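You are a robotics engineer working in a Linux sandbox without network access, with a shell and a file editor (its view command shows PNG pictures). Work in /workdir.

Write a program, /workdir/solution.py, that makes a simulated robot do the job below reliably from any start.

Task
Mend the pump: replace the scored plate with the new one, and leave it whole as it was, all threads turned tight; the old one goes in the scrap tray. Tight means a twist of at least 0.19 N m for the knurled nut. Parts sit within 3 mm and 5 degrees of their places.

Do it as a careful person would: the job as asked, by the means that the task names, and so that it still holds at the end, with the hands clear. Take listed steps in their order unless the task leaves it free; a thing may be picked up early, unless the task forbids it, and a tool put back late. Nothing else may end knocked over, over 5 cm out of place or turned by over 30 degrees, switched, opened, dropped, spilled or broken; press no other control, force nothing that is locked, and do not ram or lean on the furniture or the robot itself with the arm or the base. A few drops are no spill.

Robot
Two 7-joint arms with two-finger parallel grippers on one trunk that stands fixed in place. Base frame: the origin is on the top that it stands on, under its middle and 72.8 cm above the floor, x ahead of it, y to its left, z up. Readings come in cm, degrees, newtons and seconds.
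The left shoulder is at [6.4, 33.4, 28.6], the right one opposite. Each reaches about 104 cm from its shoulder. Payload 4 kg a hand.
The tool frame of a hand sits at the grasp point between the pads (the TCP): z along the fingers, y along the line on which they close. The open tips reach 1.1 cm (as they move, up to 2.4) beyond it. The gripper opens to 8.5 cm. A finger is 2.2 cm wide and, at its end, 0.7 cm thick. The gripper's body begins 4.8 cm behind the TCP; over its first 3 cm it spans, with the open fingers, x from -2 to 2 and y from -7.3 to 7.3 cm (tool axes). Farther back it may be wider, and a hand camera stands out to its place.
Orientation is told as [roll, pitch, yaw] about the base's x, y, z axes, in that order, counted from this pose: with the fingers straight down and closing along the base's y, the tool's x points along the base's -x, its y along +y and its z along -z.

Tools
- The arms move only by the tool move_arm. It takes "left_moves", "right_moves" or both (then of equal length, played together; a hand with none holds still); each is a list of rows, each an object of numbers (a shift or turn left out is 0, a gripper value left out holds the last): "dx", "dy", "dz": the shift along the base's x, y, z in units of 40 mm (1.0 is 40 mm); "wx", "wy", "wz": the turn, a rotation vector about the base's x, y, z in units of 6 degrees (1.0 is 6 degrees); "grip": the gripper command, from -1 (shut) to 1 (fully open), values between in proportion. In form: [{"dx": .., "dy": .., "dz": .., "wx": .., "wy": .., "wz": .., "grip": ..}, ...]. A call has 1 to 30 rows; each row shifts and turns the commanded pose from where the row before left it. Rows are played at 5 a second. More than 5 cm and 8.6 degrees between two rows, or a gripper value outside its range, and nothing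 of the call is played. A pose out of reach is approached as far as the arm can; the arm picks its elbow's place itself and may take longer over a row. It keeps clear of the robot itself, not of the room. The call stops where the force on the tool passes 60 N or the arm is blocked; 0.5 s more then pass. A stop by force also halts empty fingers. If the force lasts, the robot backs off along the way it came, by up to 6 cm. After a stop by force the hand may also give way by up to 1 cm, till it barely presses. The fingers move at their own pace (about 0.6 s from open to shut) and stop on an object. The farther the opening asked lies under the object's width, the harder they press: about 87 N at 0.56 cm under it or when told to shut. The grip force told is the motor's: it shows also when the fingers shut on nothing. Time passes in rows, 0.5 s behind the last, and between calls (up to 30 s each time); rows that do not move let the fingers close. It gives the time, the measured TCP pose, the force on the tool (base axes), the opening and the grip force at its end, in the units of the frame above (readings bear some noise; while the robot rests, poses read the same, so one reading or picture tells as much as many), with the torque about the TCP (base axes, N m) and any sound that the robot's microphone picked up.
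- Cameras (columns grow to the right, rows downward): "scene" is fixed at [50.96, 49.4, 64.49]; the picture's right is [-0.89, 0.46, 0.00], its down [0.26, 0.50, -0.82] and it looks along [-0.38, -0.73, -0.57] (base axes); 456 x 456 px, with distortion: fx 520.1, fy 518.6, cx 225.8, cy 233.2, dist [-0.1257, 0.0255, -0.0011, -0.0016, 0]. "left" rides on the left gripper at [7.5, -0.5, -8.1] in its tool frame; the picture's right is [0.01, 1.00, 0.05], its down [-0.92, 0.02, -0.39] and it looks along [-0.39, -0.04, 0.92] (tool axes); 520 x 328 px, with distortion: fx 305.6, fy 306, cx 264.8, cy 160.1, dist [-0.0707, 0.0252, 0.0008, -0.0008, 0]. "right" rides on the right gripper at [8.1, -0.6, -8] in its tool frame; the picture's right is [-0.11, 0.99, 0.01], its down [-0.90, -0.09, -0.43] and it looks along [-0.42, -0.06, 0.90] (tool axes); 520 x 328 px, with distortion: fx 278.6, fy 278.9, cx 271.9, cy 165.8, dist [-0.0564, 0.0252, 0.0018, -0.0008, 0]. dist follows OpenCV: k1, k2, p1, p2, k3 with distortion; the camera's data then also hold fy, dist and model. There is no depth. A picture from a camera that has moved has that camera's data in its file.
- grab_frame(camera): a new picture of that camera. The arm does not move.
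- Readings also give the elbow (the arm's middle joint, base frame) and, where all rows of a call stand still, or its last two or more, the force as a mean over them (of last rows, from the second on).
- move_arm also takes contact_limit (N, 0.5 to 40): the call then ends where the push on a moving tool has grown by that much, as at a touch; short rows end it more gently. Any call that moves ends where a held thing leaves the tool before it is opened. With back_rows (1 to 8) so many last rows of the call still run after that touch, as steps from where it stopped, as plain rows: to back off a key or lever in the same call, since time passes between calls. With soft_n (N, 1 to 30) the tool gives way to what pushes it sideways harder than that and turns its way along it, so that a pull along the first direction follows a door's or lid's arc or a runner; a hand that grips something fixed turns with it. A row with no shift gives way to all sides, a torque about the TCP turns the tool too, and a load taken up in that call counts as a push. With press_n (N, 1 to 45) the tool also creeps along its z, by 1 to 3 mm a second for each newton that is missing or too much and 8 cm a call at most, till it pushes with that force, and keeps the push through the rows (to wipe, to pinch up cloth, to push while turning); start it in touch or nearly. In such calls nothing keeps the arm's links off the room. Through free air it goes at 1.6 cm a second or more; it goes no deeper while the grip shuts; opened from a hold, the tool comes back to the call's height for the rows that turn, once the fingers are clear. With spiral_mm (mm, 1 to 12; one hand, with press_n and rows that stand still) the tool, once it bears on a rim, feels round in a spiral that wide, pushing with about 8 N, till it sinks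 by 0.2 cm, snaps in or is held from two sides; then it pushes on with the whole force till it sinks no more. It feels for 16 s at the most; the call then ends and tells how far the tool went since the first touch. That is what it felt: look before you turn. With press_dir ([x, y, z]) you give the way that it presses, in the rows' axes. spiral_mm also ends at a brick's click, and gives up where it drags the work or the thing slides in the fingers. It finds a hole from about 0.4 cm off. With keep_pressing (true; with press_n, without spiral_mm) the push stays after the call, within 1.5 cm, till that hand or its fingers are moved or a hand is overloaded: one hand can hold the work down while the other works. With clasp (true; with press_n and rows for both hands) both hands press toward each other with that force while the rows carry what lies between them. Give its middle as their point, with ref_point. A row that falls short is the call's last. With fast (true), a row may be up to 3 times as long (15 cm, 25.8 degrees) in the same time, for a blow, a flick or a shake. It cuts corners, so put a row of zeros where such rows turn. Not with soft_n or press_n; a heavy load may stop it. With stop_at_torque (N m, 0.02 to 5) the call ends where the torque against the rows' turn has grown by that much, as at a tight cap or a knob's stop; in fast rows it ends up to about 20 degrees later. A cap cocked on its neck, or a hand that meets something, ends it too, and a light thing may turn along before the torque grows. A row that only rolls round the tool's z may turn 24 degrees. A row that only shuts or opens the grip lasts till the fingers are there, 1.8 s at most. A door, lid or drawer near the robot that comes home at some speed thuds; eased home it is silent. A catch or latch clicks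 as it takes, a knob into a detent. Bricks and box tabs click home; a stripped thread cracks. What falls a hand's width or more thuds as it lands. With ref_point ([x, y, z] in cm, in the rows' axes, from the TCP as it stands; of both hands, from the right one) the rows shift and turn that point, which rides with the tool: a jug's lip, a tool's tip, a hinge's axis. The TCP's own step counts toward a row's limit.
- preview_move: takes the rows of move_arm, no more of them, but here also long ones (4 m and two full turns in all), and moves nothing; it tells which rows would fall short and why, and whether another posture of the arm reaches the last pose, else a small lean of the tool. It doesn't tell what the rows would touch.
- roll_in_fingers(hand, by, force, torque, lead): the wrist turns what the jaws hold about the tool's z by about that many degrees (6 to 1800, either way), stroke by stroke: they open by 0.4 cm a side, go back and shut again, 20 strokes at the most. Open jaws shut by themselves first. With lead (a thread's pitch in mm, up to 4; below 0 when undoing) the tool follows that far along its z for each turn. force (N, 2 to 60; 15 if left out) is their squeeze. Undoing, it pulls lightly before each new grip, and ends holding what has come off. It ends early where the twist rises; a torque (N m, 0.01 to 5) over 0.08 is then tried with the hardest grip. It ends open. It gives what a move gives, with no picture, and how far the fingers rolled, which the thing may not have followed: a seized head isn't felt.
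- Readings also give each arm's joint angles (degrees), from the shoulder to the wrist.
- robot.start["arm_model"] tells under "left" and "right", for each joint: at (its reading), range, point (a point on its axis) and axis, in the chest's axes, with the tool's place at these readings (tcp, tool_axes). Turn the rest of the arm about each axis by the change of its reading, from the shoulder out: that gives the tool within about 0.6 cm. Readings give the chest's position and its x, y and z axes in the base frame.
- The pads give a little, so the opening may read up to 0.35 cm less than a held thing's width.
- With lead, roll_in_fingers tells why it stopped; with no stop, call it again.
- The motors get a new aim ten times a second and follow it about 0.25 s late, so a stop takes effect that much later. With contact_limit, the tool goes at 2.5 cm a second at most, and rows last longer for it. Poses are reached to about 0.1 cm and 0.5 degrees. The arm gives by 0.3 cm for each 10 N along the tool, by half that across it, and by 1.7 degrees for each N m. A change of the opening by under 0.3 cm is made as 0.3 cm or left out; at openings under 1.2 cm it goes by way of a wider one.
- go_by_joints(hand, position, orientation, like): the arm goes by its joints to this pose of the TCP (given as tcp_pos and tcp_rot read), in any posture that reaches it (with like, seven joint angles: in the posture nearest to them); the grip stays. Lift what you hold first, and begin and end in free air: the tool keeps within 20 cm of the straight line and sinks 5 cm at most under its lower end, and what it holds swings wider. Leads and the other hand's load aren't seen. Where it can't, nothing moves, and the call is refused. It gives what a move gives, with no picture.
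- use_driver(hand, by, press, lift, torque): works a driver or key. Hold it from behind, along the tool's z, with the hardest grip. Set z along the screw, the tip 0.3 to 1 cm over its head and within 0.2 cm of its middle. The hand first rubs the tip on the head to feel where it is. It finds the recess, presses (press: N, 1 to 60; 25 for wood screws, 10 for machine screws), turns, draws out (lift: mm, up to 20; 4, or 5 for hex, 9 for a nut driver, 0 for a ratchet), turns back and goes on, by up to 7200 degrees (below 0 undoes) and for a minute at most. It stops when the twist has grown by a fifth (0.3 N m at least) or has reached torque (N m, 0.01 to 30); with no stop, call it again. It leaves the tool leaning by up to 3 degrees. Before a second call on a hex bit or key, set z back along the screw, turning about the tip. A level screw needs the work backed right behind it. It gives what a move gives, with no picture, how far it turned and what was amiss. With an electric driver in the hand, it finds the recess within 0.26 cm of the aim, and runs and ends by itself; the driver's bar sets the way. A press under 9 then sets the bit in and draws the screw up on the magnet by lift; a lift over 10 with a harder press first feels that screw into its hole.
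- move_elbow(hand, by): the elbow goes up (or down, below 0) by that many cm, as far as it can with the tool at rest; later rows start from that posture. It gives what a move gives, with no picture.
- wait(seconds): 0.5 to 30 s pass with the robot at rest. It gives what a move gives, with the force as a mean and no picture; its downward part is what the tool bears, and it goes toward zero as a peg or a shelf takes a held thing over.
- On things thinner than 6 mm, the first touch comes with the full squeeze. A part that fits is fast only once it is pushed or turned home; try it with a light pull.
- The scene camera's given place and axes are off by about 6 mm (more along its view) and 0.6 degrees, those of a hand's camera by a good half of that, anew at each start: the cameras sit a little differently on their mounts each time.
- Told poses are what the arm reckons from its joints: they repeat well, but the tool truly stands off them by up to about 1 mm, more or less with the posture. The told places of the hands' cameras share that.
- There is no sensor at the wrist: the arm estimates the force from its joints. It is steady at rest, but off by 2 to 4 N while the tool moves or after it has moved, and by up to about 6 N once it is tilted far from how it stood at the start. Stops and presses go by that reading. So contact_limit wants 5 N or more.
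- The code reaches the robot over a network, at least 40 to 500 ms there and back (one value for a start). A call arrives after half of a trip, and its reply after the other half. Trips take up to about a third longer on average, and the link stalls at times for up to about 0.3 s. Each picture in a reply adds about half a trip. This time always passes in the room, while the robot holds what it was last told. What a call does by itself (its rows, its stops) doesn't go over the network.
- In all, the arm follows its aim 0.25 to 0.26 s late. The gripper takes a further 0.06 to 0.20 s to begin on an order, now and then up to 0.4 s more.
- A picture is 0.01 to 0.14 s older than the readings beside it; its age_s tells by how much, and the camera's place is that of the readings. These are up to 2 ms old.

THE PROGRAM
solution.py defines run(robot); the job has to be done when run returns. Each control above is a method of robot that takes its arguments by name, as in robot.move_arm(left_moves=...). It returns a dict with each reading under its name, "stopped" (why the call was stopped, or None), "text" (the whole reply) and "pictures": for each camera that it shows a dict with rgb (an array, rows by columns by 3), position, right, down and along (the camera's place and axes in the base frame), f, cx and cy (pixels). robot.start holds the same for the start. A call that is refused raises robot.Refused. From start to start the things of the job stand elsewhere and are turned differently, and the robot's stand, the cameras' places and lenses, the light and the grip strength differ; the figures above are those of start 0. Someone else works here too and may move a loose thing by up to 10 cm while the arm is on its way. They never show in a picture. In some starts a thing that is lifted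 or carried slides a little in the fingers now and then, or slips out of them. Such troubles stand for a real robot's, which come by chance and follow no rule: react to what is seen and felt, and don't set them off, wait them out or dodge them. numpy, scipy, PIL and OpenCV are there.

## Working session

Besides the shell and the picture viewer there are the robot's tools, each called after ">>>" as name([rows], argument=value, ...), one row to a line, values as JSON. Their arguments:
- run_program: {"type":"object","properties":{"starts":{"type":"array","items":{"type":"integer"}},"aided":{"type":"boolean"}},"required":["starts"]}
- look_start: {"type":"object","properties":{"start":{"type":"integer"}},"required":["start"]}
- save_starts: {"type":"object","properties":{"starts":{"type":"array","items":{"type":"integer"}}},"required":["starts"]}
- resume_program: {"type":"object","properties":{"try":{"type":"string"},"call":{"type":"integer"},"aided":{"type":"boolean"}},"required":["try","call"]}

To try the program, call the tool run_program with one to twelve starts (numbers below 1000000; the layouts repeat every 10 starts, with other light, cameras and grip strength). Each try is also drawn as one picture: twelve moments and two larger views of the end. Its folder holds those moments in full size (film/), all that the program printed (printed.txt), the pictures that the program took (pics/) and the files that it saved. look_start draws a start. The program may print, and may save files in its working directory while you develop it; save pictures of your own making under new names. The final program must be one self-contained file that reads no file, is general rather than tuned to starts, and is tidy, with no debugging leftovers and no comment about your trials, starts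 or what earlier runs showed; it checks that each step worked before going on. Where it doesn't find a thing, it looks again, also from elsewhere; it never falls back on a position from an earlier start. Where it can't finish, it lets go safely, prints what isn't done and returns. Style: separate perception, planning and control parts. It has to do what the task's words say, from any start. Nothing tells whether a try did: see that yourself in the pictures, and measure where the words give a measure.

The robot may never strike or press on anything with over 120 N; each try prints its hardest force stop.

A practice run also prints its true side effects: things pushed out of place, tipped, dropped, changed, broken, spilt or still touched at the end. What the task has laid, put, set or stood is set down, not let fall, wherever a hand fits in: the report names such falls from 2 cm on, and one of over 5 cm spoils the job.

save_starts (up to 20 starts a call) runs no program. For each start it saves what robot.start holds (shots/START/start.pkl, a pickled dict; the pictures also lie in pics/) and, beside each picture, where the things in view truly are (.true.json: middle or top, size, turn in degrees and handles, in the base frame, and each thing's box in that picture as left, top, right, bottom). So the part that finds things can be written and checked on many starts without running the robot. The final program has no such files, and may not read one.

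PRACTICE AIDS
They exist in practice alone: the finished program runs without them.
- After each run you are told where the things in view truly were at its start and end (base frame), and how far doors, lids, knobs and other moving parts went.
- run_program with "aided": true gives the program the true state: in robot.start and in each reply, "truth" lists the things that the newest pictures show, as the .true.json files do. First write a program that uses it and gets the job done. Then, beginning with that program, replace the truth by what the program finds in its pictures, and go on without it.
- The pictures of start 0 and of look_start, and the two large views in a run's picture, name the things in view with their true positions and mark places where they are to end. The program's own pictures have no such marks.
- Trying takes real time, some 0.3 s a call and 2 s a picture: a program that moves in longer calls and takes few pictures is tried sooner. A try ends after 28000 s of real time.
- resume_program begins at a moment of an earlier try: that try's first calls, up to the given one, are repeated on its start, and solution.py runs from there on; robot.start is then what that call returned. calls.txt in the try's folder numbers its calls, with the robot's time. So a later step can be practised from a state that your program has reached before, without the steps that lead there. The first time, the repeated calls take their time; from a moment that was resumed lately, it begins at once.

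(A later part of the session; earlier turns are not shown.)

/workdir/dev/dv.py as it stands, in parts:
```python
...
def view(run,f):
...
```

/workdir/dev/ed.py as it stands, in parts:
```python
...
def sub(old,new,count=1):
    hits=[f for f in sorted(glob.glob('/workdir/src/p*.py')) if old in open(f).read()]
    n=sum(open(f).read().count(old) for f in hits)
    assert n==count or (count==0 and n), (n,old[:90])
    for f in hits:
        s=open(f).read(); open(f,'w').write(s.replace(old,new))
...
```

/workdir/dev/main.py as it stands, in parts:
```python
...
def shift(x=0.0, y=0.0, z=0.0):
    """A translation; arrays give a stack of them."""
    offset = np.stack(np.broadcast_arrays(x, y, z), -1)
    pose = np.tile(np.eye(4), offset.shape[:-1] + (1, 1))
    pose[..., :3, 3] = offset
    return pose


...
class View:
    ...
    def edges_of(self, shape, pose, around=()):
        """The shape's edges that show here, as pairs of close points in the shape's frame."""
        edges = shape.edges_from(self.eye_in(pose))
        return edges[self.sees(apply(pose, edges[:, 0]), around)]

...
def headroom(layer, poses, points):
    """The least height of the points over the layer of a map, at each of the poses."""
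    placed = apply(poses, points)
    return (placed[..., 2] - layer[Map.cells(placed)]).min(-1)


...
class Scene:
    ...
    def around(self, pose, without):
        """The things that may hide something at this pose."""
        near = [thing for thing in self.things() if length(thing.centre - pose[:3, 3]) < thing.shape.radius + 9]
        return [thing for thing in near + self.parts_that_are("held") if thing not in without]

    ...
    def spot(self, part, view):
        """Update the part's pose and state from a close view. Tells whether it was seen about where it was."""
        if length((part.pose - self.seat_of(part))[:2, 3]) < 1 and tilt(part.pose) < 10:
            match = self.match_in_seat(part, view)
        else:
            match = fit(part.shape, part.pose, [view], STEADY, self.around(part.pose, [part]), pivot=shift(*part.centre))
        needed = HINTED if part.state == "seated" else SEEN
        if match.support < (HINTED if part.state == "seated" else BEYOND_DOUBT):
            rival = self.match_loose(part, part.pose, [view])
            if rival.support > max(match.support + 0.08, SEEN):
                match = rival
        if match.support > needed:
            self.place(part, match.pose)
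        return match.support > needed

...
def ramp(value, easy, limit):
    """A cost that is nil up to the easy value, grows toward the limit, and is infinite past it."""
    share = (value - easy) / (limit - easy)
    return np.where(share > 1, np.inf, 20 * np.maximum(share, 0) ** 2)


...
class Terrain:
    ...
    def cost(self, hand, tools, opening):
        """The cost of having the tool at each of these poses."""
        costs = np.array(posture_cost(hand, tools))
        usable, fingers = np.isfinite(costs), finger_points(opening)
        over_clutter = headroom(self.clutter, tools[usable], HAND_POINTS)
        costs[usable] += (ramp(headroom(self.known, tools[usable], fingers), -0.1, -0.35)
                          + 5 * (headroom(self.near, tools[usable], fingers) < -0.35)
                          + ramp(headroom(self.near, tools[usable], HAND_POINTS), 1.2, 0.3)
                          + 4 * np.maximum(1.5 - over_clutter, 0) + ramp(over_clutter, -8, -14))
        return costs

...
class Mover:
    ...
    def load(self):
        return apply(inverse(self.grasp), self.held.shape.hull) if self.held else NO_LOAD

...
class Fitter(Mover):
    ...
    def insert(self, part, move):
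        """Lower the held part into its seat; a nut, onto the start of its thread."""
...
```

```bash
cd /workdir; cat src/p2_see.py
```

```text
# ======================================================================================
# Perception
# ======================================================================================

# Ranges of hue, saturation and brightness, with the bench's grey as white.
COLOURS = {
    "green": ((120, 190), (0.17, 1.0), (0.2, 9)),
    "red": ((-35, 15), (0.45, 1.0), (0.2, 9)),
    "orange": ((10, 34), (0.5, 1.0), (0.7, 9)),
    "brass": ((20, 62), (0.25, 1.0), (0.5, 9)),
    "brown": ((8, 45), (0.25, 1.0), (0.1, 1.5)),
    "black": ((-60, 300), (0.0, 1.0), (0.0, 0.6)),
    "grey": ((-60, 300), (0.0, 0.22), (0.35, 9)),
    "glare": ((-60, 300), (0.0, 0.25), (1.35, 9)),
}
SLANTS = 8  # classes of edge direction


def distance_to(mask):
    return cv2.distanceTransform((~mask).astype(np.uint8), cv2.DIST_L2, 5).clip(0, 1000)


def large_patches(mask, least):
    labels = ndimage.label(mask, np.ones((3, 3)))[0]
    return mask & (np.bincount(labels.ravel()) >= least)[labels]


def slant_class(angles):
    return np.round(angles * SLANTS / 180).astype(int) % SLANTS


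class View:
    """One picture with its camera. A hand's view also knows what its fingers cover."""

    def __init__(self, picture, white=None, correction=np.eye(4), tool=None, opening=0.0):
        self.picture, self.white = picture, white
        axes = np.column_stack([picture[key] for key in ("right", "down", "along")])
        self.told_pose = frame(axes, picture["position"])
        self.pose = self.told_pose @ correction
        self.clear = np.zeros(picture["rgb"].shape[:2], np.uint8)
        self.clear[3:-3, 3:-3] = 1
        if tool is not None:
            for piece in finger_pieces(opening):
                self.blot(self.clear, apply(tool, piece), 9)

    def blot(self, mask, corners, border):
        """Clear the mask where a convex body shows."""
        outline = cv2.convexHull(self.project(corners).astype(np.int32))
        cv2.fillConvexPoly(mask, outline, 0)
        cv2.polylines(mask, [outline], True, 0, border)

    @property
    def eye(self):
        return self.pose[:3, 3]

    def eye_in(self, pose):
        return (self.eye - pose[:3, 3]) @ pose[:3, :3]

    def forget(self):
        """Free the memory of what has been worked out from the picture."""
        for name in ("image", "gradients", "colours", "to_edges"):
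            vars(self).pop(name, None)

    @cached_property
    def image(self):
        return ((self.picture["rgb"] + 1.0) / self.white).astype(np.float32)

    @cached_property
    def gradients(self):
        """The three channels' gradients along the columns, and along the rows."""
        fine, coarse = (cv2.GaussianBlur(self.image, (0, 0), blur) for blur in (0.6, 6))
        return [cv2.Sobel(fine, -1, dx, 1 - dx) / (8 * coarse + 2) for dx in (1, 0)]

    @cached_property
    def grain(self):
        """The gradient below which nothing counts as an edge."""
        return max(0.012, 3.0 * np.median(length(self.gradients[0][::3, ::3])))

    @cached_property
    def colours(self):
        hue, saturation, value = cv2.split(cv2.cvtColor(cv2.blur(self.image, (3, 3)), cv2.COLOR_RGB2HSV))
        channels = (hue + 60) % 360 - 60, saturation, value
        masks = {name: np.all([(low <= c) & (c <= high) for c, (low, high) in zip(channels, ranges)], 0)
                 for name, ranges in COLOURS.items()}
        return {**masks, "brass": masks["brass"] + 0.4 * masks["glare"]}

    @cached_property
    def to_edges(self):
        """For each class of slant, every pixel's distance to the nearest edge of that class."""
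        gx, gy = self.gradients
        edges = cv2.Canny(*[(100 * g / self.grain).astype(np.int16) for g in (gx, gy)], 55, 110, L2gradient=True)
        slants = slant_class(np.degrees(np.arctan2(2 * (gx * gy).sum(2), (gx * gx - gy * gy).sum(2))) / 2)
        return np.array([distance_to((edges > 0) & (slants == k) & (self.clear > 0)) for k in range(SLANTS)])

    @cached_property
    def plain(self):
        """Where the picture is as grey and smooth as the bare bench, specks aside."""
        fine, coarse = (cv2.GaussianBlur(np.log(self.image + 0.1), (0, 0), blur) for blur in (1.3, 4.2))
        roughness = np.hypot(*(length(cv2.Sobel(fine - coarse, -1, dx, 1 - dx)) / 8 for dx in (1, 0)))
        rough = large_patches(roughness > max(0.006, 3.8 * np.percentile(roughness, 30)), 150)
        return self.colours["grey"] & ~rough

    def project(self, points, pose=None):
        pose = self.pose if pose is None else pose
        seen = (points - pose[:3, 3]) @ pose[:3, :3]
        depth = np.maximum(seen[..., 2], 1e-3)
        x, y = np.clip(seen[..., 0] / depth, -2, 2), np.clip(seen[..., 1] / depth, -2, 2)
        k1, k2, p1, p2, k3 = self.picture.get("dist", np.zeros(5))
        r2 = np.minimum(x * x + y * y, 2.5)
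        radial = 1 + r2 * (k1 + r2 * (k2 + r2 * k3))
        x, y = (x * radial + 2 * p1 * x * y + p2 * (r2 + 2 * x * x),
                y * radial + 2 * p2 * x * y + p1 * (r2 + 2 * y * y))
        return np.stack([x * self.picture["f"] + self.picture["cx"],
                         y * self.picture.get("fy", self.picture["f"]) + self.picture["cy"]], -1)

    def cells(self, points):
        """The rows and columns where points show; outside the picture, its border, which isn't clear."""
        pixels = np.clip(self.project(points) + 0.5, 0, np.array(self.clear.shape[::-1]) - 1).astype(int)
        return pixels[..., 1], pixels[..., 0]

    def sees(self, points, things=()):
        """Which points are in the picture, and behind neither the fingers nor one of the things."""
        shown = self.clear[self.cells(points)] > 0
        for thing in things:
            shown[shown] = ~thing.shape.hides(apply(inverse(thing.pose), points[shown]), self.eye_in(thing.pose))
        return shown

    def sight_past(self, things):
        """The mask of the pixels that neither the fingers nor the things cover."""
        sight = self.clear.copy()
        for thing in things:
            if self.sees(apply(thing.pose, thing.shape.hull)).any():
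                for prism in thing.shape.solids:
                    self.blot(sight, apply(thing.pose, prism.corners), 15)
        return sight

    def without(self, things):
        """The view blind to the edges of known things, which might pass for those of another."""
        view = copy.copy(self)
        view.forget()
        view.clear = self.clear.copy()
        for thing in things:
            edges = self.edges_of(thing.shape, thing.pose, [other for other in things if other is not thing])
            stretch = (edges[:, 1] - edges[:, 0])[:, None] * thing.shape.spacing * [[-25], [25]]
            ends = self.project(apply(thing.pose, edges[:, :1] + stretch))
            cv2.polylines(view.clear, list(ends.round().astype(np.int32)), False, 0, 3)
        return view

    def edges_of(self, shape, pose, around=()):
        """The shape's edges that show here, as pairs of close points in the shape's frame."""
        edges = shape.edges_from(self.eye_in(pose))
        return edges[self.sees(apply(pose, edges[:, 0]), around)]

    def edge_offsets(self, pixel_pairs, reach):
        """How far beside each expected edge the likeliest edge of the picture lies; NaN where there is none."""
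        if not len(pixel_pairs):
            return np.zeros(0)
        pixels, normals = pixel_pairs[:, 0], normals_of(pixel_pairs)
        steps = np.arange(-reach - 0.5, reach + 0.6, 0.5)
        at = (pixels[:, None] + normals[:, None] * steps[:, None]).astype(np.float32)
        gx, gy = (cv2.remap(gradient, at, None, cv2.INTER_CUBIC) for gradient in self.gradients)
        nx, ny = normals.T[:, :, None, None]
        across, along = length(gx * nx + gy * ny), length(gy * nx - gx * ny)
        before, here, after = across[:, :-2], across[:, 1:-1], across[:, 2:]
        peak = (here >= before) & (here > after) & (here > self.grain) & (here > 1.7 * along[:, 1:-1])
        merit = peak * np.sqrt(np.minimum(here, 8 * self.grain)) * np.exp(-(steps[1:-1] / reach) ** 2)
        best = np.arange(len(pixels)), merit.argmax(1)
        bend = np.maximum(2 * here[best] - before[best] - after[best], 1e-9)
        return np.where(peak[best], steps[1:-1][best[1]] + 0.25 * (after[best] - before[best]) / bend, np.nan)

    def colour_share(self, shape, pose, around=()):
        """How much of the shape shows its colour here, and at how many points that was tried."""
        points = apply(pose, shape.patches_from(self.eye_in(pose)))
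        matches = self.colours[shape.colour][self.cells(points[self.sees(points, around)])]
        return matches.sum(), len(matches)


def white_of(views):
    """The colour that one camera gives to the grey of the bench, which the robot stands on."""
    ahead = at_height(lattice(np.arange(8.0, 25, 2), np.arange(-45.0, 46, 2)), 0.0).reshape(-1, 3)
    pixels = np.vstack([view.picture["rgb"][view.cells(ahead[view.sees(ahead)])] for view in views]
                       + [views[0].picture["rgb"][30::60, 30::60].reshape(-1, 3)]) + 1.0
    pixels = pixels[pixels.min(1) > 0.6 * pixels.max(1)]
    return np.median(pixels / pixels.mean(1, keepdims=True), 0) * np.median(pixels.mean(1))


def normals_of(pixel_pairs):
    return unit(pixel_pairs[:, 1] - pixel_pairs[:, 0])[:, ::-1] * [1, -1]


@dataclass
class Match:
    """A pose for a shape, and the share of its edges and colour that the pictures bear out."""
    pose: np.ndarray
    support: float


def best_of(matches):
    return max(matches, key=lambda match: match.support, default=Match(np.eye(4), 0.0))


def edge_support(hits, normals):
    """The share of edges that were found. Edges that run only one way don't make a good match."""
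    weights = (normals @ direction(np.arange(0, 180, 15)).T) ** 2
    return np.sqrt(hits.sum() / (len(hits) + 12) * (hits @ weights / (weights.sum(0) + 4)).min())


def fit(shape, pose, views, spread, around=(), reach=5, pivot=None):
    """Lay the shape's edges on the pictures' edges, from as far as the reach, in pixels.

    The spread tells how far the pose may be off along and about the pivot's axes.
    """
    pivot = pose @ shift(*shape.middle) if pivot is None else pivot
    offset = inverse(pivot) @ pose
    basis = np.diag(np.array(spread, float))[np.array(spread) > 0]
    state = np.zeros(len(basis))

    def posed(values):
        return nudged(pivot, values @ basis) @ offset

    for reaches in ((reach, 0.7 * reach, 3), (2, 1.5)):
        edges = [view.edges_of(shape, posed(state), around) for view in views]
        for span in reaches:
            trials = [posed(values) for values in (state, *(state + 0.01 * np.eye(len(basis))))]
            pixels = [view.project(apply(np.array(trials)[:, None], e)) for view, e in zip(views, edges)]
            gaps = np.concatenate([view.edge_offsets(p[0], span) for view, p in zip(views, pixels)])
            pixels = np.concatenate(pixels, 1)
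            slopes = 100 * np.einsum("knd,nd->nk", pixels[1:, :, 0] - pixels[0, :, 0], normals_of(pixels[0]))
            found, gaps = np.isfinite(gaps), np.nan_to_num(gaps)
            step = np.zeros(len(basis))
            for width in (1.0, 0.6, 0.4, 0.4):
                weighted = slopes.T * found / (1 + ((gaps - slopes @ step) / (width * span)) ** 2) ** 2
                step = np.linalg.solve(weighted @ slopes + span ** 2 * np.eye(len(basis)),
                                       weighted @ gaps - span ** 2 * state)
            state = state + step
    borne_out = edge_support(found * np.exp(-((gaps - slopes @ step) / 1.2) ** 2), normals_of(pixels[0]))
    coloured, tried = np.sum([view.colour_share(shape, posed(state), around) for view in views], 0)
    return Match(posed(state), borne_out * min(1.0, 0.4 + 1.2 * (coloured + 0.5) / (tried + 1)))


def likeness(shape, view, poses, typical, blur):
    """How well each of many poses, all much like the typical one, lays the shape on like edges and on its colour."""
    edges, patches = shape.sketch_from(view.eye_in(typical))
    slants = slant_class(bearing(normals_of(view.project(apply(typical, edges)))))
    cells = view.cells(apply(poses, edges[:, 0]))
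    blur = max(1.5, blur * view.picture["f"] / length(typical[:3, 3] - view.eye))
    alike, across = (np.exp(-(view.to_edges[((slants + k) % SLANTS, *cells)] / blur) ** 2) for k in (0, SLANTS // 2))
    coloured = view.colours[shape.colour][view.cells(apply(poses, patches))]
    return np.where(view.clear[cells], alike - 0.5 * across, 0.1).mean(1) * (0.3 + coloured.sum(1) / (len(patches) + 1))


def improved(match, shape, views, spread, around=()):
    """Get a match out of a near miss: narrow a cloud of poses down to the likeliest, and fit anew from there."""
    chance = np.random.default_rng(0)
    pivot = match.pose @ shift(*shape.middle)
    spread = np.array(spread, float)
    rivals = [match]
    for _ in range(3):
        middle, deviations = 0.7 * spread * chance.standard_normal(6), np.diag(spread)
        for blur in np.geomspace(0.6, 0.1, 12):
            changes = np.vstack([middle, middle + chance.standard_normal((150, len(deviations))) @ deviations])
            poses = nudged(pivot, changes.T) @ shift(*-shape.middle)
            best = np.argsort(-sum(likeness(shape, view, poses, poses[0], blur) for view in views))[:16]
            deviations = np.vstack([(changes[best] - middle) / 4, 0.2 * blur * np.diag(spread)])
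            middle = changes[best].mean(0)
        rivals.append(fit(shape, poses[best[0]], views, spread, around))
    best = best_of(rivals)
    return improved(best, shape, views, spread, around) if best.support > match.support + 0.03 else best


def may_be_at(shape, view, places, step):
    """At which places the view shows edges and the shape's colour close by."""
    gaps = np.maximum(distance_to(view.colours[shape.colour] > 0), view.to_edges.min(0))
    gaps = np.pad(gaps[1:-1, 1:-1], 1, constant_values=np.inf)
    near = (0.5 * shape.radius + step) * view.picture["f"] / length(places - view.eye)
    return gaps[view.cells(places + UP * min(shape.height, shape.radius) / 2)] < near


def search(shape, views, places, attitudes, step, count, ground=None, per_place=3):
    """The likeliest poses of a shape, of all the attitudes at all the places, or resting on a map's ground."""
    places = places[sum(may_be_at(shape, view, places, step) for view in views) >= len(views) / 2]
    tiles = np.floor((places - places[:1]) / [8, 8, 3] + 0.5)
    found = []
    for tile in np.unique(tiles, axis=0):
        group = places[(tiles == tile).all(1)]
        for attitude in attitudes:
            poses = shift(*group.T) @ attitude
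            if ground is not None:
                poses[:, 2, 3] -= headroom(ground, poses, shape.core)
            scores = sum(likeness(shape, view, poses, poses.mean(0), 0.8 * step) for view in views)
            found.append((scores.max(), poses[scores.argmax()] @ shift(*shape.middle)))
    kept = []
    for _, pose in sorted(found, key=lambda item: -item[0])[:400]:
        angles = [angle for gap, angle in (difference(pose, other) for other in kept) if gap < 2]
        if len(kept) < count and len(angles) < per_place and min(angles, default=180) > 35:
            kept.append(pose)
    return [pose @ shift(*-shape.middle) for pose in kept]
```

```bash
cd /workdir; cat dev/ed.py; cat dev/s.sh dev/l.sh dev/m.sh; cat dev/simplan.py; cat dev/moved.py; ls runs | tail -12
```

```text
import glob
def sub(old,new,count=1):
    hits=[f for f in sorted(glob.glob('/workdir/src/p*.py')) if old in open(f).read()]
    n=sum(open(f).read().count(old) for f in hits)
    assert n==count or (count==0 and n), (n,old[:90])
    for f in hits:
        s=open(f).read(); open(f,'w').write(s.replace(old,new))
def fun(name,new,cls=None):
    """replace a whole def (with its decorators kept) by new text; empty text deletes it"""
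    import ast
    for f in sorted(glob.glob('/workdir/src/p*.py')):
        s=open(f).read(); t=ast.parse(s)
        for top in t.body:
            nodes=[top] if cls is None else top.body if isinstance(top,ast.ClassDef) and top.name==cls else []
            for n in nodes:
                if isinstance(n,(ast.FunctionDef,ast.ClassDef)) and n.name==name:
                    L=s.split('\n'); a,b=n.lineno-1,n.end_lineno
                    if not new:
                        a-=len(n.decorator_list)
                        while L[a-1]=='': a-=1
                    L[a:b]=new.strip('\n').split('\n') if new else []; open(f,'w').write('\n'.join(L)); return
    raise KeyError(name)
#!/bin/bash
# summary of a run number
for d in /workdir/runs/$1_start*; do echo -n "${d##*_}: "; grep -h "^STEP\|MISHAP\|^END\|Error\|^Stopped\|mended\|HARNESS" $d/log.txt | awk '/^STEP/{s=$5" "$6" "$7; p=0; last=$2" "s; next} /MISHAP/{if(!p){printf "[%s] ",s; p=1}; $1=""; printf "%s;",substr($0,1,70); next} /^END/{printf " last %s | %s\n",last,$0; next} {printf " %s",substr($0,1,150)}'; done
#!/bin/bash
# log lines from call a to call b:  l.sh run_start a n
f=/workdir/runs/$1/log.txt; n=$(awk -v a=$2 '/^ +#[0-9]+/{k=substr($1,2)+0; if(k>=a){print NR; exit}}' $f); tail -n +$n $f | head -${3:-30} | sed "s/  */ /g; s/{'contact_limit': 9}/CL/; s/{'stop_at_torque': \([0-9.]*\)}/ST\1/; s/\. / /g; s/\.\]/]/g; s/\[ /[/g; s/truetilt/tt/; s/_left.png//; s/_right.png//; s/the force on the tool changed/force/" | cut -c1-${4:-170}
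#!/bin/bash
# like l.sh without the motion lines
f=/workdir/runs/$1/log.txt; n=$(awk -v a=$2 '/^ +#[0-9]+/{k=substr($1,2)+0; if(k>=a){print NR; exit}}' $f); tail -n +$n $f | grep -v "^ *#[0-9]* [^S]*$\|spot_pump True\|^ *look_at \|^ *recover\|^ *close_on\|^ *pick\|^ *put\|^ *set_down" | head -${3:-30} | sed "s/  */ /g; s/{'contact_limit': 9}/CL/; s/\. / /g; s/\.\]/]/g; s/\[ /[/g; s/truetilt/tt/; s/_left.png/l/; s/_right.png/r/; s/the force on the tool changed/force/; s/ [0-9.]*s$//" | cut -c1-${4:-150}
import sys; sys.path.insert(0,'/workdir/dev')
from dv import *
def states(run): return sorted(glob.glob(run+'/state_*.pkl'),key=lambda f:int(f.split('_')[-1][:-4]))
def mapimg(sc,ways=(),label=''):
    t=Terrain(sc); im=np.zeros(Map.SIZE+(3,),np.uint8); im[sc.bench.inside]=(90,60,60); im[sc.bench.free]=(170,170,170)
    c=t.clutter>sc.level; im[c]=np.clip(im[c]*0.6+(t.clutter[c]-sc.level)[:,None]*[0,0,5],0,255)
    k=t.known>sc.level+0.05; im[k]=np.clip([0,90,0]+(t.known[k]-sc.level)[:,None]*[0,18,10],0,255)
    for w,h in ways: cv2.polylines(im,[np.stack(Map.cells(w[:,:3,3])[::-1],-1).astype(np.int32)],False,(255,0,0) if h=='left' else (255,0,255),1)
    im=np.ascontiguousarray(im[10:310,60:520][::-1,::-1]); cv2.putText(im,label,(3,16),0,0.6,(0,255,255),1); return im
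def simulate(rep,verbose=True):
    sc,pl=rep.scene,rep.planner; sc.clutter=sc.bench.heights(sc.pump.centre[:2]); pl.reserved={}; pl.refused=[]; t0=time.time()
    st=pl.station(); out=[f"station {st.cost:.0f} {st.hand} d={np.round(difference(st.goal,sc.pump.pose),1) if st.hand else ''}"]
    if st.hand: sc.stand_pump(st.goal)
    hand=st.hand or 'left'; ways=[]; tool=None; img=None; ok=True
    rep.reserve_room(hand)
    for n,place in [(n,'bench') for n in STRIP_ORDER]+[('scored plate','tray')]+[(n,'seat') for n in ['new plate',*STRIP_ORDER[::-1]]]:
        p=sc.parts[n]; o=n.split()[0][:4]+':'
        if place=='seat': pl.reserved.clear()
        for k in range(3):
            m=pl.move(p,place,hand)
            if not np.isfinite(m.cost): o+='INF'; ok=False; break
            a=Terrain(sc).above(shift(z=3.5)@p.pose@m.grasp,p.width+2,NO_LOAD,False)
            if tool is not None and m.hand==hand and Terrain(sc).route(hand,tool,a,p.width+2,NO_LOAD) is None: o+='NOWAY0'; ok=False
            hand=m.hand; p.state='held'; load=apply(inverse(m.grasp),p.shape.hull); a=Terrain(sc).above(p.pose@m.grasp,p.width,load,False); l0=tilt(a@FINGERS_DOWN); p.pose=a@inverse(m.grasp)
            m2=pl.move(p,place,hand,m.grasp)
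            if not np.isfinite(m2.cost): o+='INF2'; ok=False; break
            T_=Terrain(sc); b=T_.above(m2.goal@m.grasp,p.width,load,False); w=T_.route(hand,a,b,p.width,load)
            if w is None: o+='NOWAY'; ok=False
            elif place!='seat' or n=='new plate': ways.append((w,hand))
            l1=tilt(b@FINGERS_DOWN); o+=f"{hand[0]}{m.cost:.0f}"+(f"({l0:.0f},{l1:.0f})" if max(l0,l1)>1 else '')+(f"^{w[:,2,3].max():.0f}" if w is not None and w[:,2,3].max()>17 else '')
            p.pose=m2.goal; p.state='seated' if m2.place=='seat' else 'loose'; tool=Terrain(sc).above(shift(z=3.5)@m2.goal@m.grasp,p.width+2,NO_LOAD,False)
            if m2.place==place: break
            o+='>'
        pl.reserved.pop(p,None); out.append(o)
        if n=='new plate': img=mapimg(sc,ways)
    if verbose: print(' '.join(out),f'{time.time()-t0:.0f}s')
    return ok,img
if __name__=='__main__':
    ims=[]
    for s in sys.argv[2:]:
        rep=shim.restore(states(f'runs/{sys.argv[1]}_start{s}')[2]); print(s,end=' ')
        ok,im=simulate(rep); cv2.putText(im,s,(3,16),0,0.6,(0,255,255),1); ims.append(im)
    mont(ims,4 if len(ims)>6 else 3)
"""which bystanders moved, from the truth of an aided run"""
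import sys,glob,json,numpy as np
for run in sorted(glob.glob(f'/workdir/runs/{sys.argv[1]}_start*')):
    last={}; out=[]
    for f in sorted(glob.glob(run+'/pics/*.true.json'),key=lambda f:int(f.split('/')[-1].split('_')[0])):
        n=int(f.split('/')[-1].split('_')[0])
        for t in json.load(open(f)):
            if t['name'] in('pump leaflet','plate rest','scrap tray') and 'centre' in t:
                p=last.get(t['name'])
                if p and np.linalg.norm(np.subtract(p[1],t['centre']))>0.25: out.append(f"{t['name'].split()[1]} {p[0]}-{n} {np.subtract(t['centre'],p[1]).round(1)}")
                last[t['name']]=(n,t['centre'])
    if out: print(run.split('_')[-1],*out)
020_start209
021_start209
022_start201
023_start210
023_start211
023_start212
023_start213
023_start214
023_start215
023_start216
023_start217
023_start219
```

```bash
cd /workdir; python dev/moved.py 023 2>&1 | tail -40
```

```text
start212 leaflet 312-316 [1.2 0.6 0. ] leaflet 316-322 [2.5 1.3 0. ]
start213 leaflet 443-486 [ 2.3 -4.6  0. ] rest 822-829 [ 0.  -0.8  0. ] rest 834-844 [ 0.2 -0.5  0. ]
start214 tray 1237-1249 [1.3 1.  0. ] tray 1253-1267 [4.9 2.3 0. ] tray 1306-1319 [1.9 0.9 0. ] tray 1324-1336 [-0.2  2.5  0. ] tray 1356-1368 [ 0.1 -0.4  0. ]
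start216 leaflet 482-487 [6.4 0.2 0. ] leaflet 487-494 [ 1.9 -0.2  0. ] leaflet 1188-1202 [-0.1 -0.5  0. ]
start219 leaflet 167-175 [ 0.5 -0.3  0. ] rest 720-730 [-0.1  1.2  0. ] rest 748-756 [-1.7  2.5  0. ]
```

```bash
cd /workdir; grep -n "^ *44[0-9]_\|^ *48[0-9]_" runs/023_start213/log.txt | cut -c1-120 | head -20; grep -n "STOP" runs/023_start213/log.txt | grep -v contact_limit | cut -c1-220 | head; echo; grep -n "^ *16[5-9]_\|^ *17[0-6]_" runs/023_start219/log.txt | cut -c1-120 | head -20
```

```text
531:    440_right.png spot_held second nut True 0.41/0.43/0.19x19 held (36.08,25.39,2.72 h-159.5 t178.8)  ERR [-0.02  0.
536:    443_right.png spot_held second nut True 0.36/0.38/0.26x19 held (40.00,33.10,2.76 h-39.6 t179.7)  ERR [0.   0.1  
540:    447_right.png spot second nut True 0.61/0.64/0.62x4 loose (39.98,32.99,1.19 h7.4 t179.6)   0.1s
589:    486_right.png spot_held second nut True 0.50/0.51/0.51x2 held (39.99,33.01,2.84 h50.6 t178.0)  ERR [-0.03  0.02 
501:      #370 830.1 r 16  [29.29 22.85  8.82] [ -0.3  -0.4 -14.8] F [-1.  2.  0.] Mz 0.0 w 2.15 0.1 q [ 77  52  20  67 -17  63 109] STOP stopped in row 7 (right hand): the held thing left the tool;  
1016:      #765 1533.1 r 2  [ 5.5  12.89  2.69] [  -0.2   -4.9 -145. ] F [-1. -1.  4.] Mz -0.07 w 4.12 0.9 q [ 84  44  -7 100   1  38 -54] STOP stopped in row 1 (right hand): the force on the tool passed   

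165:    167_left.png spot coupling True 0.55/0.55/0.55x4 loose (36.16,-0.07,0.41 h-73.4 t89.5)  ERR [-0.   -0.08  0.03] 
173:    175_left.png spot_held coupling True 0.15/0.27/0.16x19 held (36.19,-0.55,1.82 h-69.7 t83.0)  ERR [-0.35 -0.46  0
```

```bash
cd /workdir; sed -n 536,590p runs/023_start213/log.txt | sed 's/  */ /g' | cut -c1-170; echo; sed -n 158,178p runs/023_start219/log.txt | sed 's/  */ /g' | cut -c1-170; python - <<'E'
import json,glob
for r,n in (('213','443'),('219','167')):
    for f in glob.glob(f'/workdir/runs/023_start{r}/pics/{n}_*.true.json'):
        print([t for t in json.load(open(f)) if 'leaflet' in t['name']])
E
```

```text
 443_right.png spot_held second nut True 0.36/0.38/0.26x19 held (40.00,33.10,2.76 h-39.6 t179.7) ERR [0. 0.1 0.12] yaw -2.6 truetilt 179 0.1s
 #396 878.5 r 7 {'contact_limit': 9} [40.04 32.66 2.35] [ 0.1 7.6 -82.1] F [-1. -0. 3.] Mz 0.12 w 2.61 54.9 q [ 68 74 29 33 -34 72 48] 
 #397 880.1 r 2 [40.03 32.57 2.21] [ 0.2 7.2 -82.1] F [-1. 1. 0.] Mz 0.1 w 4.96 0.0 q [ 68 74 29 32 -34 73 47] 
 #398 881.8 r 4 [40.01 32.59 5.72] [ 0.2 7.2 -82.1] F [-1. 1. -0.] Mz -0.05 w 4.96 0.0 q [ 67 72 29 30 -33 76 46] 
 447_right.png spot second nut True 0.61/0.64/0.62x4 loose (39.98,32.99,1.19 h7.4 t179.6) 0.1s
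 plan move second nut bench Move(407,right,bench,(47.32,42.72,1.05 h67.4 t90.0)) 4.1s
 pick second nut Move(407,right,bench,(47.32,42.72,1.05 h67.4 t90.0))
 close_on second nut (-0.60,0.60,-1.13 h135.0 t37.5)
 #400 888.1 r move_elbow {'by': 15} [40.03 32.63 5.76] [ 0.1 7.2 -82.1] F [-0. 2. 1.] Mz -0.01 w 4.96 0.1 q [ 65 71 21 30 -25 75 44] ['right hand out of reach, approached
 #402 895.2 r 30 [40.44 32.37 14.05] [ -0.5 -37.1 123.7] F [-1. 1. 2.] Mz -0.05 w 4.96 0.0 q [ 56 62 22 48 -59 73 -84] 
 #403 897.6 r 8 [39.97 33.31 7.79] [ -2. -32.2 124.8] F [-7. 11. 23.] Mz 0.14 w 4.96 0.0 q [ 59 66 24 48 -58 68 -83] 
 #404 899.1 r 3 [40.53 32.05 5.25] [ 0.5 -38.6 123. ] F [-4. 9. 17.] Mz 0.25 w 4.96 0.0 q [ 54 69 20 51 -63 67 -76] 
 #405 900.3 r 2 [40.64 31.96 5.16] [ 0.7 -38.4 122.5] F [-2. 6. 12.] Mz 0.18 w 4.96 0.0 q [ 54 69 20 51 -63 67 -76] 
 #406 901.5 r 2 [40.53 31.97 5.27] [ 0.5 -38.7 123. ] F [0. 3. 4.] Mz 0.2 w 4.96 0.2 q [ 54 68 19 51 -63 67 -76] 
MISHAP #406 the arm fell short
 recover
 slide_pump (22.46,26.78,-0.21 h-139.5 t0.0)
 plan move second nut bench Move(407,right,bench,(47.32,42.72,1.05 h67.4 t90.0)) 3.9s
 pick second nut Move(407,right,bench,(47.32,42.72,1.05 h67.4 t90.0))
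 close_on second nut (-0.60,0.60,-1.13 h135.0 t37.5)
 #408 911.5 r 23 [40.52 32.18 5.63] [ -0.1 -37.8 123.1] F [0. 2. 3.] Mz 0.24 w 4.96 0.0 q [ 55 68 19 51 -62 66 -77] 
 #409 912.7 r 2 [40.53 32.17 5.68] [ -0.1 -37.8 123.2] F [0. 2. 2.] Mz 0.19 w 4.96 0.0 q [ 55 68 19 51 -62 66 -77] 
 459_right.png spot second nut True 0.49/0.51/0.49x4 loose (40.07,32.82,1.35 h-7.3 t177.6) 0.1s
 #411 914.5 r 2 [40.6 32.1 5.94] [ 0.4 -39.8 122.8] F [-1. 1. 1.] Mz -0.01 w 4.96 0.4 q [ 53 68 18 51 -63 67 -75] 
 #412 916.7 r 9 {'contact_limit': 9} [40.29 32.47 4.46] [ -0.5 -38.5 123.6] F [0. 1. 2.] Mz 0.09 w 4.96 0.1 q [ 54 69 18 51 -62 65 -75] STOP stopped in row 7 (right hand)
 #413 918.5 r 6 {'contact_limit': 9} [40.34 32.48 4.12] [ -0.6 -38.7 123.8] F [-1. 2. 2.] Mz -0.04 w 4.96 0.1 q [ 54 69 18 51 -62 65 -75] STOP stopped in row 4 (right han
 #414 920.1 r 5 {'contact_limit': 9} [40.41 32.49 3.99] [ -0.3 -38.4 123.4] F [1. 2. 1.] Mz 0.12 w 4.96 0.2 q [ 54 69 18 51 -62 65 -75] STOP stopped in row 4 (right hand)
 #415 921.8 r 5 {'contact_limit': 9} [40.39 32.49 3.66] [ 0.1 -39. 123.2] F [-0. 2. 2.] Mz -0.07 w 4.96 0.1 q [ 54 70 17 50 -62 65 -75] STOP stopped in row 4 (right hand)
 #416 923.5 r 4 {'contact_limit': 9} [40.42 32.47 3.45] [ -0.2 -39. 123.5] F [-2. 2. 4.] Mz -0.13 w 4.96 0.0 q [ 53 70 17 51 -62 65 -75] STOP stopped in row 4 (right hand
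 #417 925.1 r 4 {'contact_limit': 9} [40.39 32.46 3.1 ] [ -0.3 -38.8 123.7] F [-4. 5. 10.] Mz -0.01 w 4.96 0.2 q [ 54 70 16 51 -62 64 -74] 
MISHAP #417 the fingers didn't get round the second nut
 recover
 #418 926.3 r 2 [40.42 32.3 3.3 ] [ -0.2 -39.4 123.7] F [-3. 5. 6.] Mz 0.07 w 4.96 0.0 q [ 53 70 16 51 -62 65 -74] 
 #419 928.3 r 2 [40.45 32.3 3.46] [ 0.2 -39.6 123.2] F [-1. 2. 2.] Mz -0.01 w 4.96 0.0 q [ 53 70 16 51 -62 65 -74] 
 #420 930.3 r 2 [40.44 32.39 3.85] [ -0.4 -38.7 123.5] F [-2. 2. 2.] Mz -0.07 w 4.96 0.1 q [ 54 69 16 51 -61 64 -75] 
 slide_pump (22.46,26.78,-0.21 h-139.5 t0.0)
 plan move second nut bench Move(574,right,bench,(44.00,39.00,1.26 h0.0 t180.0)) 5.2s
 pick second nut Move(574,right,bench,(44.00,39.00,1.26 h0.0 t180.0))
 close_on second nut (-0.18,-0.68,-0.91 h75.0 t22.5)
 #422 942.0 r 26 [39.44 32.82 5.71] [ -2. 21.2 -177.7] F [-1. -1. -0.] Mz 0.05 w 4.96 0.2 q [ 83 69 39 45 -20 61 -59] 
 #423 943.2 r 2 [39.44 32.81 5.73] [ -2. 21.1 -177.7] F [-1. -1. -0.] Mz 0.05 w 4.96 0.1 q [ 83 69 39 45 -20 61 -60] 
 474_right.png spot second nut True 0.64/0.64/0.61x4 loose (40.01,32.98,1.22 h-79.9 t178.6) 0.1s
 #425 945.0 r 2 [39.31 32.91 5.61] [ 1.3 22.5 -176.5] F [-2. 1. -0.] Mz 0.03 w 4.96 0.1 q [ 83 72 40 40 -18 66 -61] 
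 #426 946.2 r 2 [39.25 32.96 5.61] [ 1.7 22.2 -176.3] F [-3. 0. 0.] Mz 0.02 w 4.96 0.1 q [ 82 72 40 38 -18 68 -61] 
 #427 948.7 r 8 {'contact_limit': 9} [39.36 33. 2.15] [ 1.3 22.4 -176.5] F [-2. 1. 1.] Mz 0.07 w 4.96 0.2 q [ 83 74 40 40 -18 64 -62] 
 478_right.png spot second nut True 0.43/0.45/0.25x41 loose (40.01,32.94,1.09 h42.9 t178.0) 0.9s
 #429 951.3 r 2 [39.35 32.87 2.09] [ -1.1 20.8 -177.7] F [-1. 1. 1.] Mz 0.1 w 4.96 0.2 q [ 82 73 38 43 -20 60 -61] 
 #430 952.5 r 2 [39.34 32.88 2.08] [ -0.9 20.8 -177.7] F [-1. 0. 3.] Mz 0.09 w 4.96 0.3 q [ 82 73 38 43 -20 61 -61] 
 #431 953.7 r 2 [39.3 32.87 2.09] [ -1.1 21.1 -177.2] F [-1. 1. 5.] Mz 0.06 w 4.99 1.4 q [ 83 72 38 44 -20 60 -60] 
 #432 955.9 r 2 [39.36 32.96 2.35] [ -1.4 21.1 -177.4] F [ 1. -1. 6.] Mz 0.11 w 2.61 55.0 q [ 83 72 38 44 -20 60 -60] 
 #433 957.9 r 6 {'contact_limit': 9} [39.32 32.93 3.55] [ -1.4 20.8 -177.4] F [-2. 1. -3.] Mz -0.15 w 2.61 55.0 q [ 82 71 38 44 -20 61 -60] 
 #434 962.3 r 17 [39.33 32.86 3.68] [ -1.3 21. -177.6] F [-1. 2. 1.] Mz -0.03 w 2.61 54.6 q [ 82 71 38 44 -19 61 -61] 
 #435 963.7 r 3 {'contact_limit': 9} [39.33 33.01 4.1 ] [ -1.3 21. -177.1] F [-2. 0. -1.] Mz 0.01 w 2.61 54.7 q [ 82 71 38 44 -19 61 -60] 
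 486_right.png spot_held second nut True 0.50/0.51/0.51x2 held (39.99,33.01,2.84 h50.6 t178.0) ERR [-0.03 0.02 -0.1 ] yaw -2.4 truetilt 179 0.0s
 plan move second nut bench Move(446,right,bench,(44.00,39.00,1.26 h0.0 t180.0)) 3.8s

 #130 299.0 l 28 [34.54 -1.53 6.56] [-32.8 -23.8 89.2] F [-0. -1. 0.] Mz 0.14 w 8.52 0.1 q [ 74 46 -2 103 50 56 -16] 
 #131 301.1 l 2 [34.55 -1.51 6.54] [-32.8 -23.9 89.2] F [-0. -1. 0.] Mz 0.15 w 3.28 0.0 q [ 74 46 -2 103 50 56 -16] 
 161_left.png spot coupling True 0.54/0.55/0.55x4 loose (36.14,-0.03,0.47 h-71.0 t89.7) ERR [ 0.07 -0.04 0.07] yaw -53.0 truetilt 90 0.1s
 #133 303.1 l 2 [34.46 -1.75 6.58] [-33.9 -25.4 87.8] F [ 0. -1. -0.] Mz 0.16 w 3.28 0.0 q [ 76 47 -1 103 51 57 -16] 
 #134 304.4 l 2 [34.55 -1.82 6.47] [-33.5 -25.1 87.6] F [-1. -2. 0.] Mz 0.06 w 3.28 0.0 q [ 75 47 -2 103 51 56 -15] 
 #135 305.6 l 2 [34.46 -1.76 6.49] [-33.9 -25.4 87.8] F [ 0. -2. 0.] Mz 0.13 w 3.28 0.0 q [ 76 47 -1 103 51 57 -16] 
 #136 308.5 l 10 {'contact_limit': 9} [34.37 -1.72 2.49] [-33.5 -25.5 87.6] F [-3. -0. 6.] Mz 0.28 w 3.28 0.0 q [ 76 52 0 103 52 53 -19] 
 167_left.png spot coupling True 0.55/0.55/0.55x4 loose (36.16,-0.07,0.41 h-73.4 t89.5) ERR [-0. -0.08 0.03] yaw -55.4 truetilt 90 0.1s
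 #138 310.5 l 2 [34.36 -1.69 2.45] [-33.2 -25.2 88. ] F [-5. 3. 14.] Mz 0.33 w 3.32 1.1 q [ 76 52 -1 103 52 53 -19] 
 #139 311.7 l 2 [34.51 -1.87 2.27] [-33.8 -25.6 88.4] F [-7. 3. 14.] Mz 0.3 w 3.37 1.2 q [ 76 53 0 102 52 54 -19] 
 #140 313.0 l 2 [34.58 -1.93 2.07] [-33.8 -24.7 88. ] F [-6. 1. 12.] Mz 0.33 w 3.4 1.7 q [ 76 53 0 103 53 52 -20] 
 #141 315.0 l 2 [34.77 -2.1 2.3 ] [-33.8 -24.5 88. ] F [-4. -1. 16.] Mz 0.05 w 2.4 19.6 q [ 76 52 0 103 53 52 -20] 
 #142 317.0 l 6 {'contact_limit': 9} [34.74 -1.92 3.27] [-33.7 -24.6 88. ] F [-2. -2. 0.] Mz -0.22 w 2.4 20.2 q [ 76 51 0 103 52 53 -19] 
 #143 321.3 l 17 [34.72 -1.88 3.43] [-33.5 -24.5 87.8] F [ 1. -1. 0.] Mz 0.1 w 2.4 20.3 q [ 76 51 0 103 52 53 -19] 
 #144 322.8 l 3 {'contact_limit': 9} [34.77 -2.15 3.88] [-33.9 -24.7 87.9] F [ 1. -2. -1.] Mz 0.19 w 2.4 19.8 q [ 76 51 -1 103 52 54 -18] 
 175_left.png spot_held coupling True 0.15/0.27/0.16x19 held (36.19,-0.55,1.82 h-69.7 t83.0) ERR [-0.35 -0.46 0.1 ] yaw -50.7 truetilt 90 0.1s
 plan move coupling bench Move(56,left,bench,(24.00,-9.00,-0.83 h-99.7 t0.0)) 0.2s
 put coupling Move(56,left,bench,(24.00,-9.00,-0.83 h-99.7 t0.0))
 set_down coupling Move(56,left,bench,(24.00,-9.00,-0.83 h-99.7 t0.0))
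 #147 329.9 l 24 [24.69 -7.1 3.08] [-6.6 55.1 67.8] F [-1. -2. -0.] Mz -0.09 w 2.4 19.5 q [ 1 69 -42 133 42 -26 52] 
 179_left.png spot_held coupling True 0.25/0.39/0.07x19 held (24.13,-9.01,0.39 h-99.2 t4.9) ERR [-0.1 -0.04 -0.13] yaw 5.8 truetilt 7 0.1s
[{'name': 'pump leaflet', 'centre': [46.0, 16.5, 13.9], 'size': [45.0, 20.6, 28.4], 'yaw': -148.0, 'tilt': 0, 'foot_top_z': [-0.3, 28.1]}]
[{'name': 'pump leaflet', 'centre': [44.0, -8.9, 11.8], 'size': [40.0, 18.3, 25.2], 'yaw': -107.0, 'tilt': 0, 'foot_top_z': [-0.9, 24.4]}]
```

```bash
cd /workdir; (time python dev/simplan.py 023 210 211 212 213 214 215 216 217 219) 2>&1 | cut -c1-420; cp dev/a.png /tmp/a_before.png
```

```text
210 station 0 left d=[0. 0.] coup:l25 firs:l19 seco:l28 cove:l32(5,5) seal:l31(10,10) idle:l20 driv:l25 gear:l10 scor:r73(20,20) new:r59(20,20) gear:l25 driv:l0 idle:l0 seal:l13(10,10) cove:l8(5,5) seco:l0 firs:l0 coup:l0 8s
211 station 0 left d=[0. 0.] coup:l25 firs:l23 seco:l18 cove:l40(15,15) seal:l31 idle:l21 driv:l22 gear:l19(5,5) scor:l0 new:l33(24,10) gear:l7(5,5) driv:l0 idle:l0 seal:l1 cove:l20(15,15) seco:l0 firs:l10 coup:l0 6s
212 station 31 left d=[5.4 0. ] coup:l19 firs:l18 seco:l16 cove:l22 seal:l34(5,5) idle:l13 driv:l11 gear:l24 scor:l8(5,5) new:l86(33,40) gear:l6 driv:l0 idle:l0 seal:l8(5,5) cove:l4 seco:l0 firs:l0 coup:l0 10s
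213 station 39 right d=[9. 0.] coup:r36(15,15) firs:r24 seco:r25 cove:r53(20,20) seal:r46(5,5) idle:r30 driv:r28 gear:r40(20,20) scor:l66(25,25) new:r54(7,5) gear:r29(20,20) driv:r0 idle:r0 seal:r9(5,5) cove:r28(20,20) seco:r1 firs:r0 coup:r20(15,15) 10s
214 station 0 left d=[0. 0.] coup:l34 firs:l23 seco:l29 cove:l38 seal:l60(20,20) idle:l28 driv:l21 gear:l28(5,5) scor:l12(5,5) new:r50(8,10) gear:r14(10,10) driv:r19(15,15) idle:r18 seal:r14(5,5) cove:l40 seco:l0 firs:l0 coup:l0 6s
215 station 2 left d=[0. 0.] coup:l33 firs:l27 seco:l21 cove:r67(10,10) seal:r36(10,10) idle:r47(15,15) driv:r42(15,15) gear:r31(10,10) scor:l39(10,10) new:r63(12,10) gear:r15(10,10) driv:r20(15,15) idle:r25(15,15) seal:r14(10,10) cove:r14(10,10) seco:l25 firs:l0 coup:l1 6s
216 station 29 left d=[4.2 0. ] coup:l20 firs:l14 seco:l17 cove:l30 seal:l25 idle:l16 driv:l14 gear:l17 scor:l12(5,5) new:r183(33,25)>l25 gear:l0 driv:l0 idle:l0 seal:l0 cove:l1 seco:l0 firs:l0 coup:l0 7s
217 station 26 left d=[2.1 0. ] coup:l23 firs:l22 seco:l22 cove:r66(10,10) seal:r45(10,10) idle:r42(15,15) driv:r42(15,15) gear:r31(15,15) scor:r19(15,15) new:r34(12,15) gear:r20(15,15) driv:r20(15,15) idle:r23(15,15) seal:r18(10,10) cove:r17(10,10) seco:l25 firs:l0 coup:l0 7s
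219 station 0 right d=[0. 0.] coup:r18 firs:r21 seco:r19 cove:r37 seal:r38(20,20) idle:r13 driv:r14 gear:r20 scor:r0 new:l46(13,0) gear:l6 driv:l7 idle:l0 seal:l16 cove:r40 seco:r0 firs:r0 coup:r0 6s

real	1m6.792s
user	1m6.334s
sys	0m0.334s
```

```bash
cd /workdir; python - <<'E'
import sys; sys.path.insert(0,'dev')
from ed import *
sub("""        over_clutter = headroom(self.clutter, tools[usable], HAND_POINTS)
""","""        in_clutter = np.maximum(1.5 - headroom(self.clutter, tools[usable], HAND_POINTS), 0)
""")
sub("""                          + 4 * np.maximum(1.5 - over_clutter, 0) + ramp(over_clutter, -8, -14))""",
"""                          + 3 * in_clutter + 40 * ramp(in_clutter, 1, 15.5))""")
sub("""            match = fit(part.shape, part.pose, [view], STEADY, self.around(part.pose, [part]), pivot=shift(*part.centre))
        needed""","""            around = self.around(part.pose, [part])
            if len(view.edges_of(part.shape, part.pose, around)) < 36:  # it is all but hidden from here
                return True
            match = fit(part.shape, part.pose, [view], STEADY, around, pivot=shift(*part.centre))
        needed""")
E
(time python dev/simplan.py 023 210 211 212 213 214 215 216 217 219) 2>&1 | cut -c1-420
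```

```text
210 station 0 left d=[0. 0.] coup:l25 firs:l19 seco:l28 cove:l32(5,5) seal:l31(10,10) idle:l20 driv:l25 gear:l10 scor:r71(20,20) new:r73(20,20) gear:l25 driv:l0 idle:l0 seal:l13(10,10) cove:l8(5,5) seco:l0 firs:l0 coup:l0 8s
211 station 0 left d=[0. 0.] coup:l25 firs:l23 seco:l18 cove:l40(15,15) seal:l31 idle:l21 driv:l22 gear:l19(5,5) scor:l0 new:l39(24,10) gear:l7(5,5) driv:l0 idle:l0 seal:l1 cove:l20(15,15) seco:l0 firs:l10 coup:l0 6s
212 station 31 left d=[5.4 0. ] coup:l19 firs:l18 seco:l16 cove:l22 seal:l34(5,5) idle:l13 driv:l11 gear:l24 scor:l8(5,5) new:l112(33,40) gear:l6 driv:l0 idle:l0 seal:l8(5,5) cove:l4 seco:l0 firs:l0 coup:l0 10s
213 station 39 right d=[9. 0.] coup:r36(15,15) firs:r24 seco:r25 cove:r53(20,20) seal:r46(5,5) idle:r30 driv:r28 gear:r40(20,20) scor:l66(25,25) new:r114(6,0) gear:r29(20,20) driv:r0 idle:r0 seal:r9(5,5) cove:r28(20,20) seco:r1 firs:r0 coup:r20(15,15) 12s
214 station 0 left d=[0. 0.] coup:l34 firs:l23 seco:l29 cove:l38 seal:l60(20,20) idle:l28 driv:l21 gear:l28(5,5) scor:l12(5,5) new:r62(8,10) gear:r14(10,10) driv:r19(15,15) idle:r18 seal:r14(5,5) cove:l40 seco:l0 firs:l0 coup:l0 6s
215 station 2 left d=[0. 0.] coup:l33 firs:l27 seco:l21 cove:r67(10,10) seal:r36(10,10) idle:r47(15,15) driv:r42(15,15) gear:r31(10,10) scor:l39(10,10) new:l89(21,20) gear:l12(5,5) driv:l0 idle:l9 seal:r39(10,10) cove:r14(10,10) seco:l25 firs:l0 coup:l1 6s
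216 station 29 left d=[4.2 0. ] coup:l20 firs:l14 seco:l17 cove:l30 seal:l25 idle:l16 driv:l14 gear:l17 scor:l12(5,5) new:r192(33,25)>l25 gear:l0 driv:l0 idle:l0 seal:l0 cove:l1 seco:l0 firs:l0 coup:l0 7s
217 station 26 left d=[2.1 0. ] coup:l23 firs:l22 seco:l22 cove:r66(10,10) seal:r45(10,10) idle:r42(15,15) driv:r42(15,15) gear:r31(15,15) scor:r19(15,15) new:l49(12,0) gear:l0 driv:l0 idle:l24(15,15) seal:r43(10,10) cove:r17(10,10) seco:l25 firs:l0 coup:l0 7s
219 station 0 right d=[0. 0.] coup:r18 firs:r21 seco:r19 cove:r37 seal:r38(20,20) idle:r13 driv:r14 gear:r20 scor:r0 new:l54(13,0) gear:l6 driv:l7 idle:l0 seal:l16 cove:r40 seco:r0 firs:r0 coup:r0 6s

real	1m8.726s
user	1m8.543s
sys	0m0.321s
```

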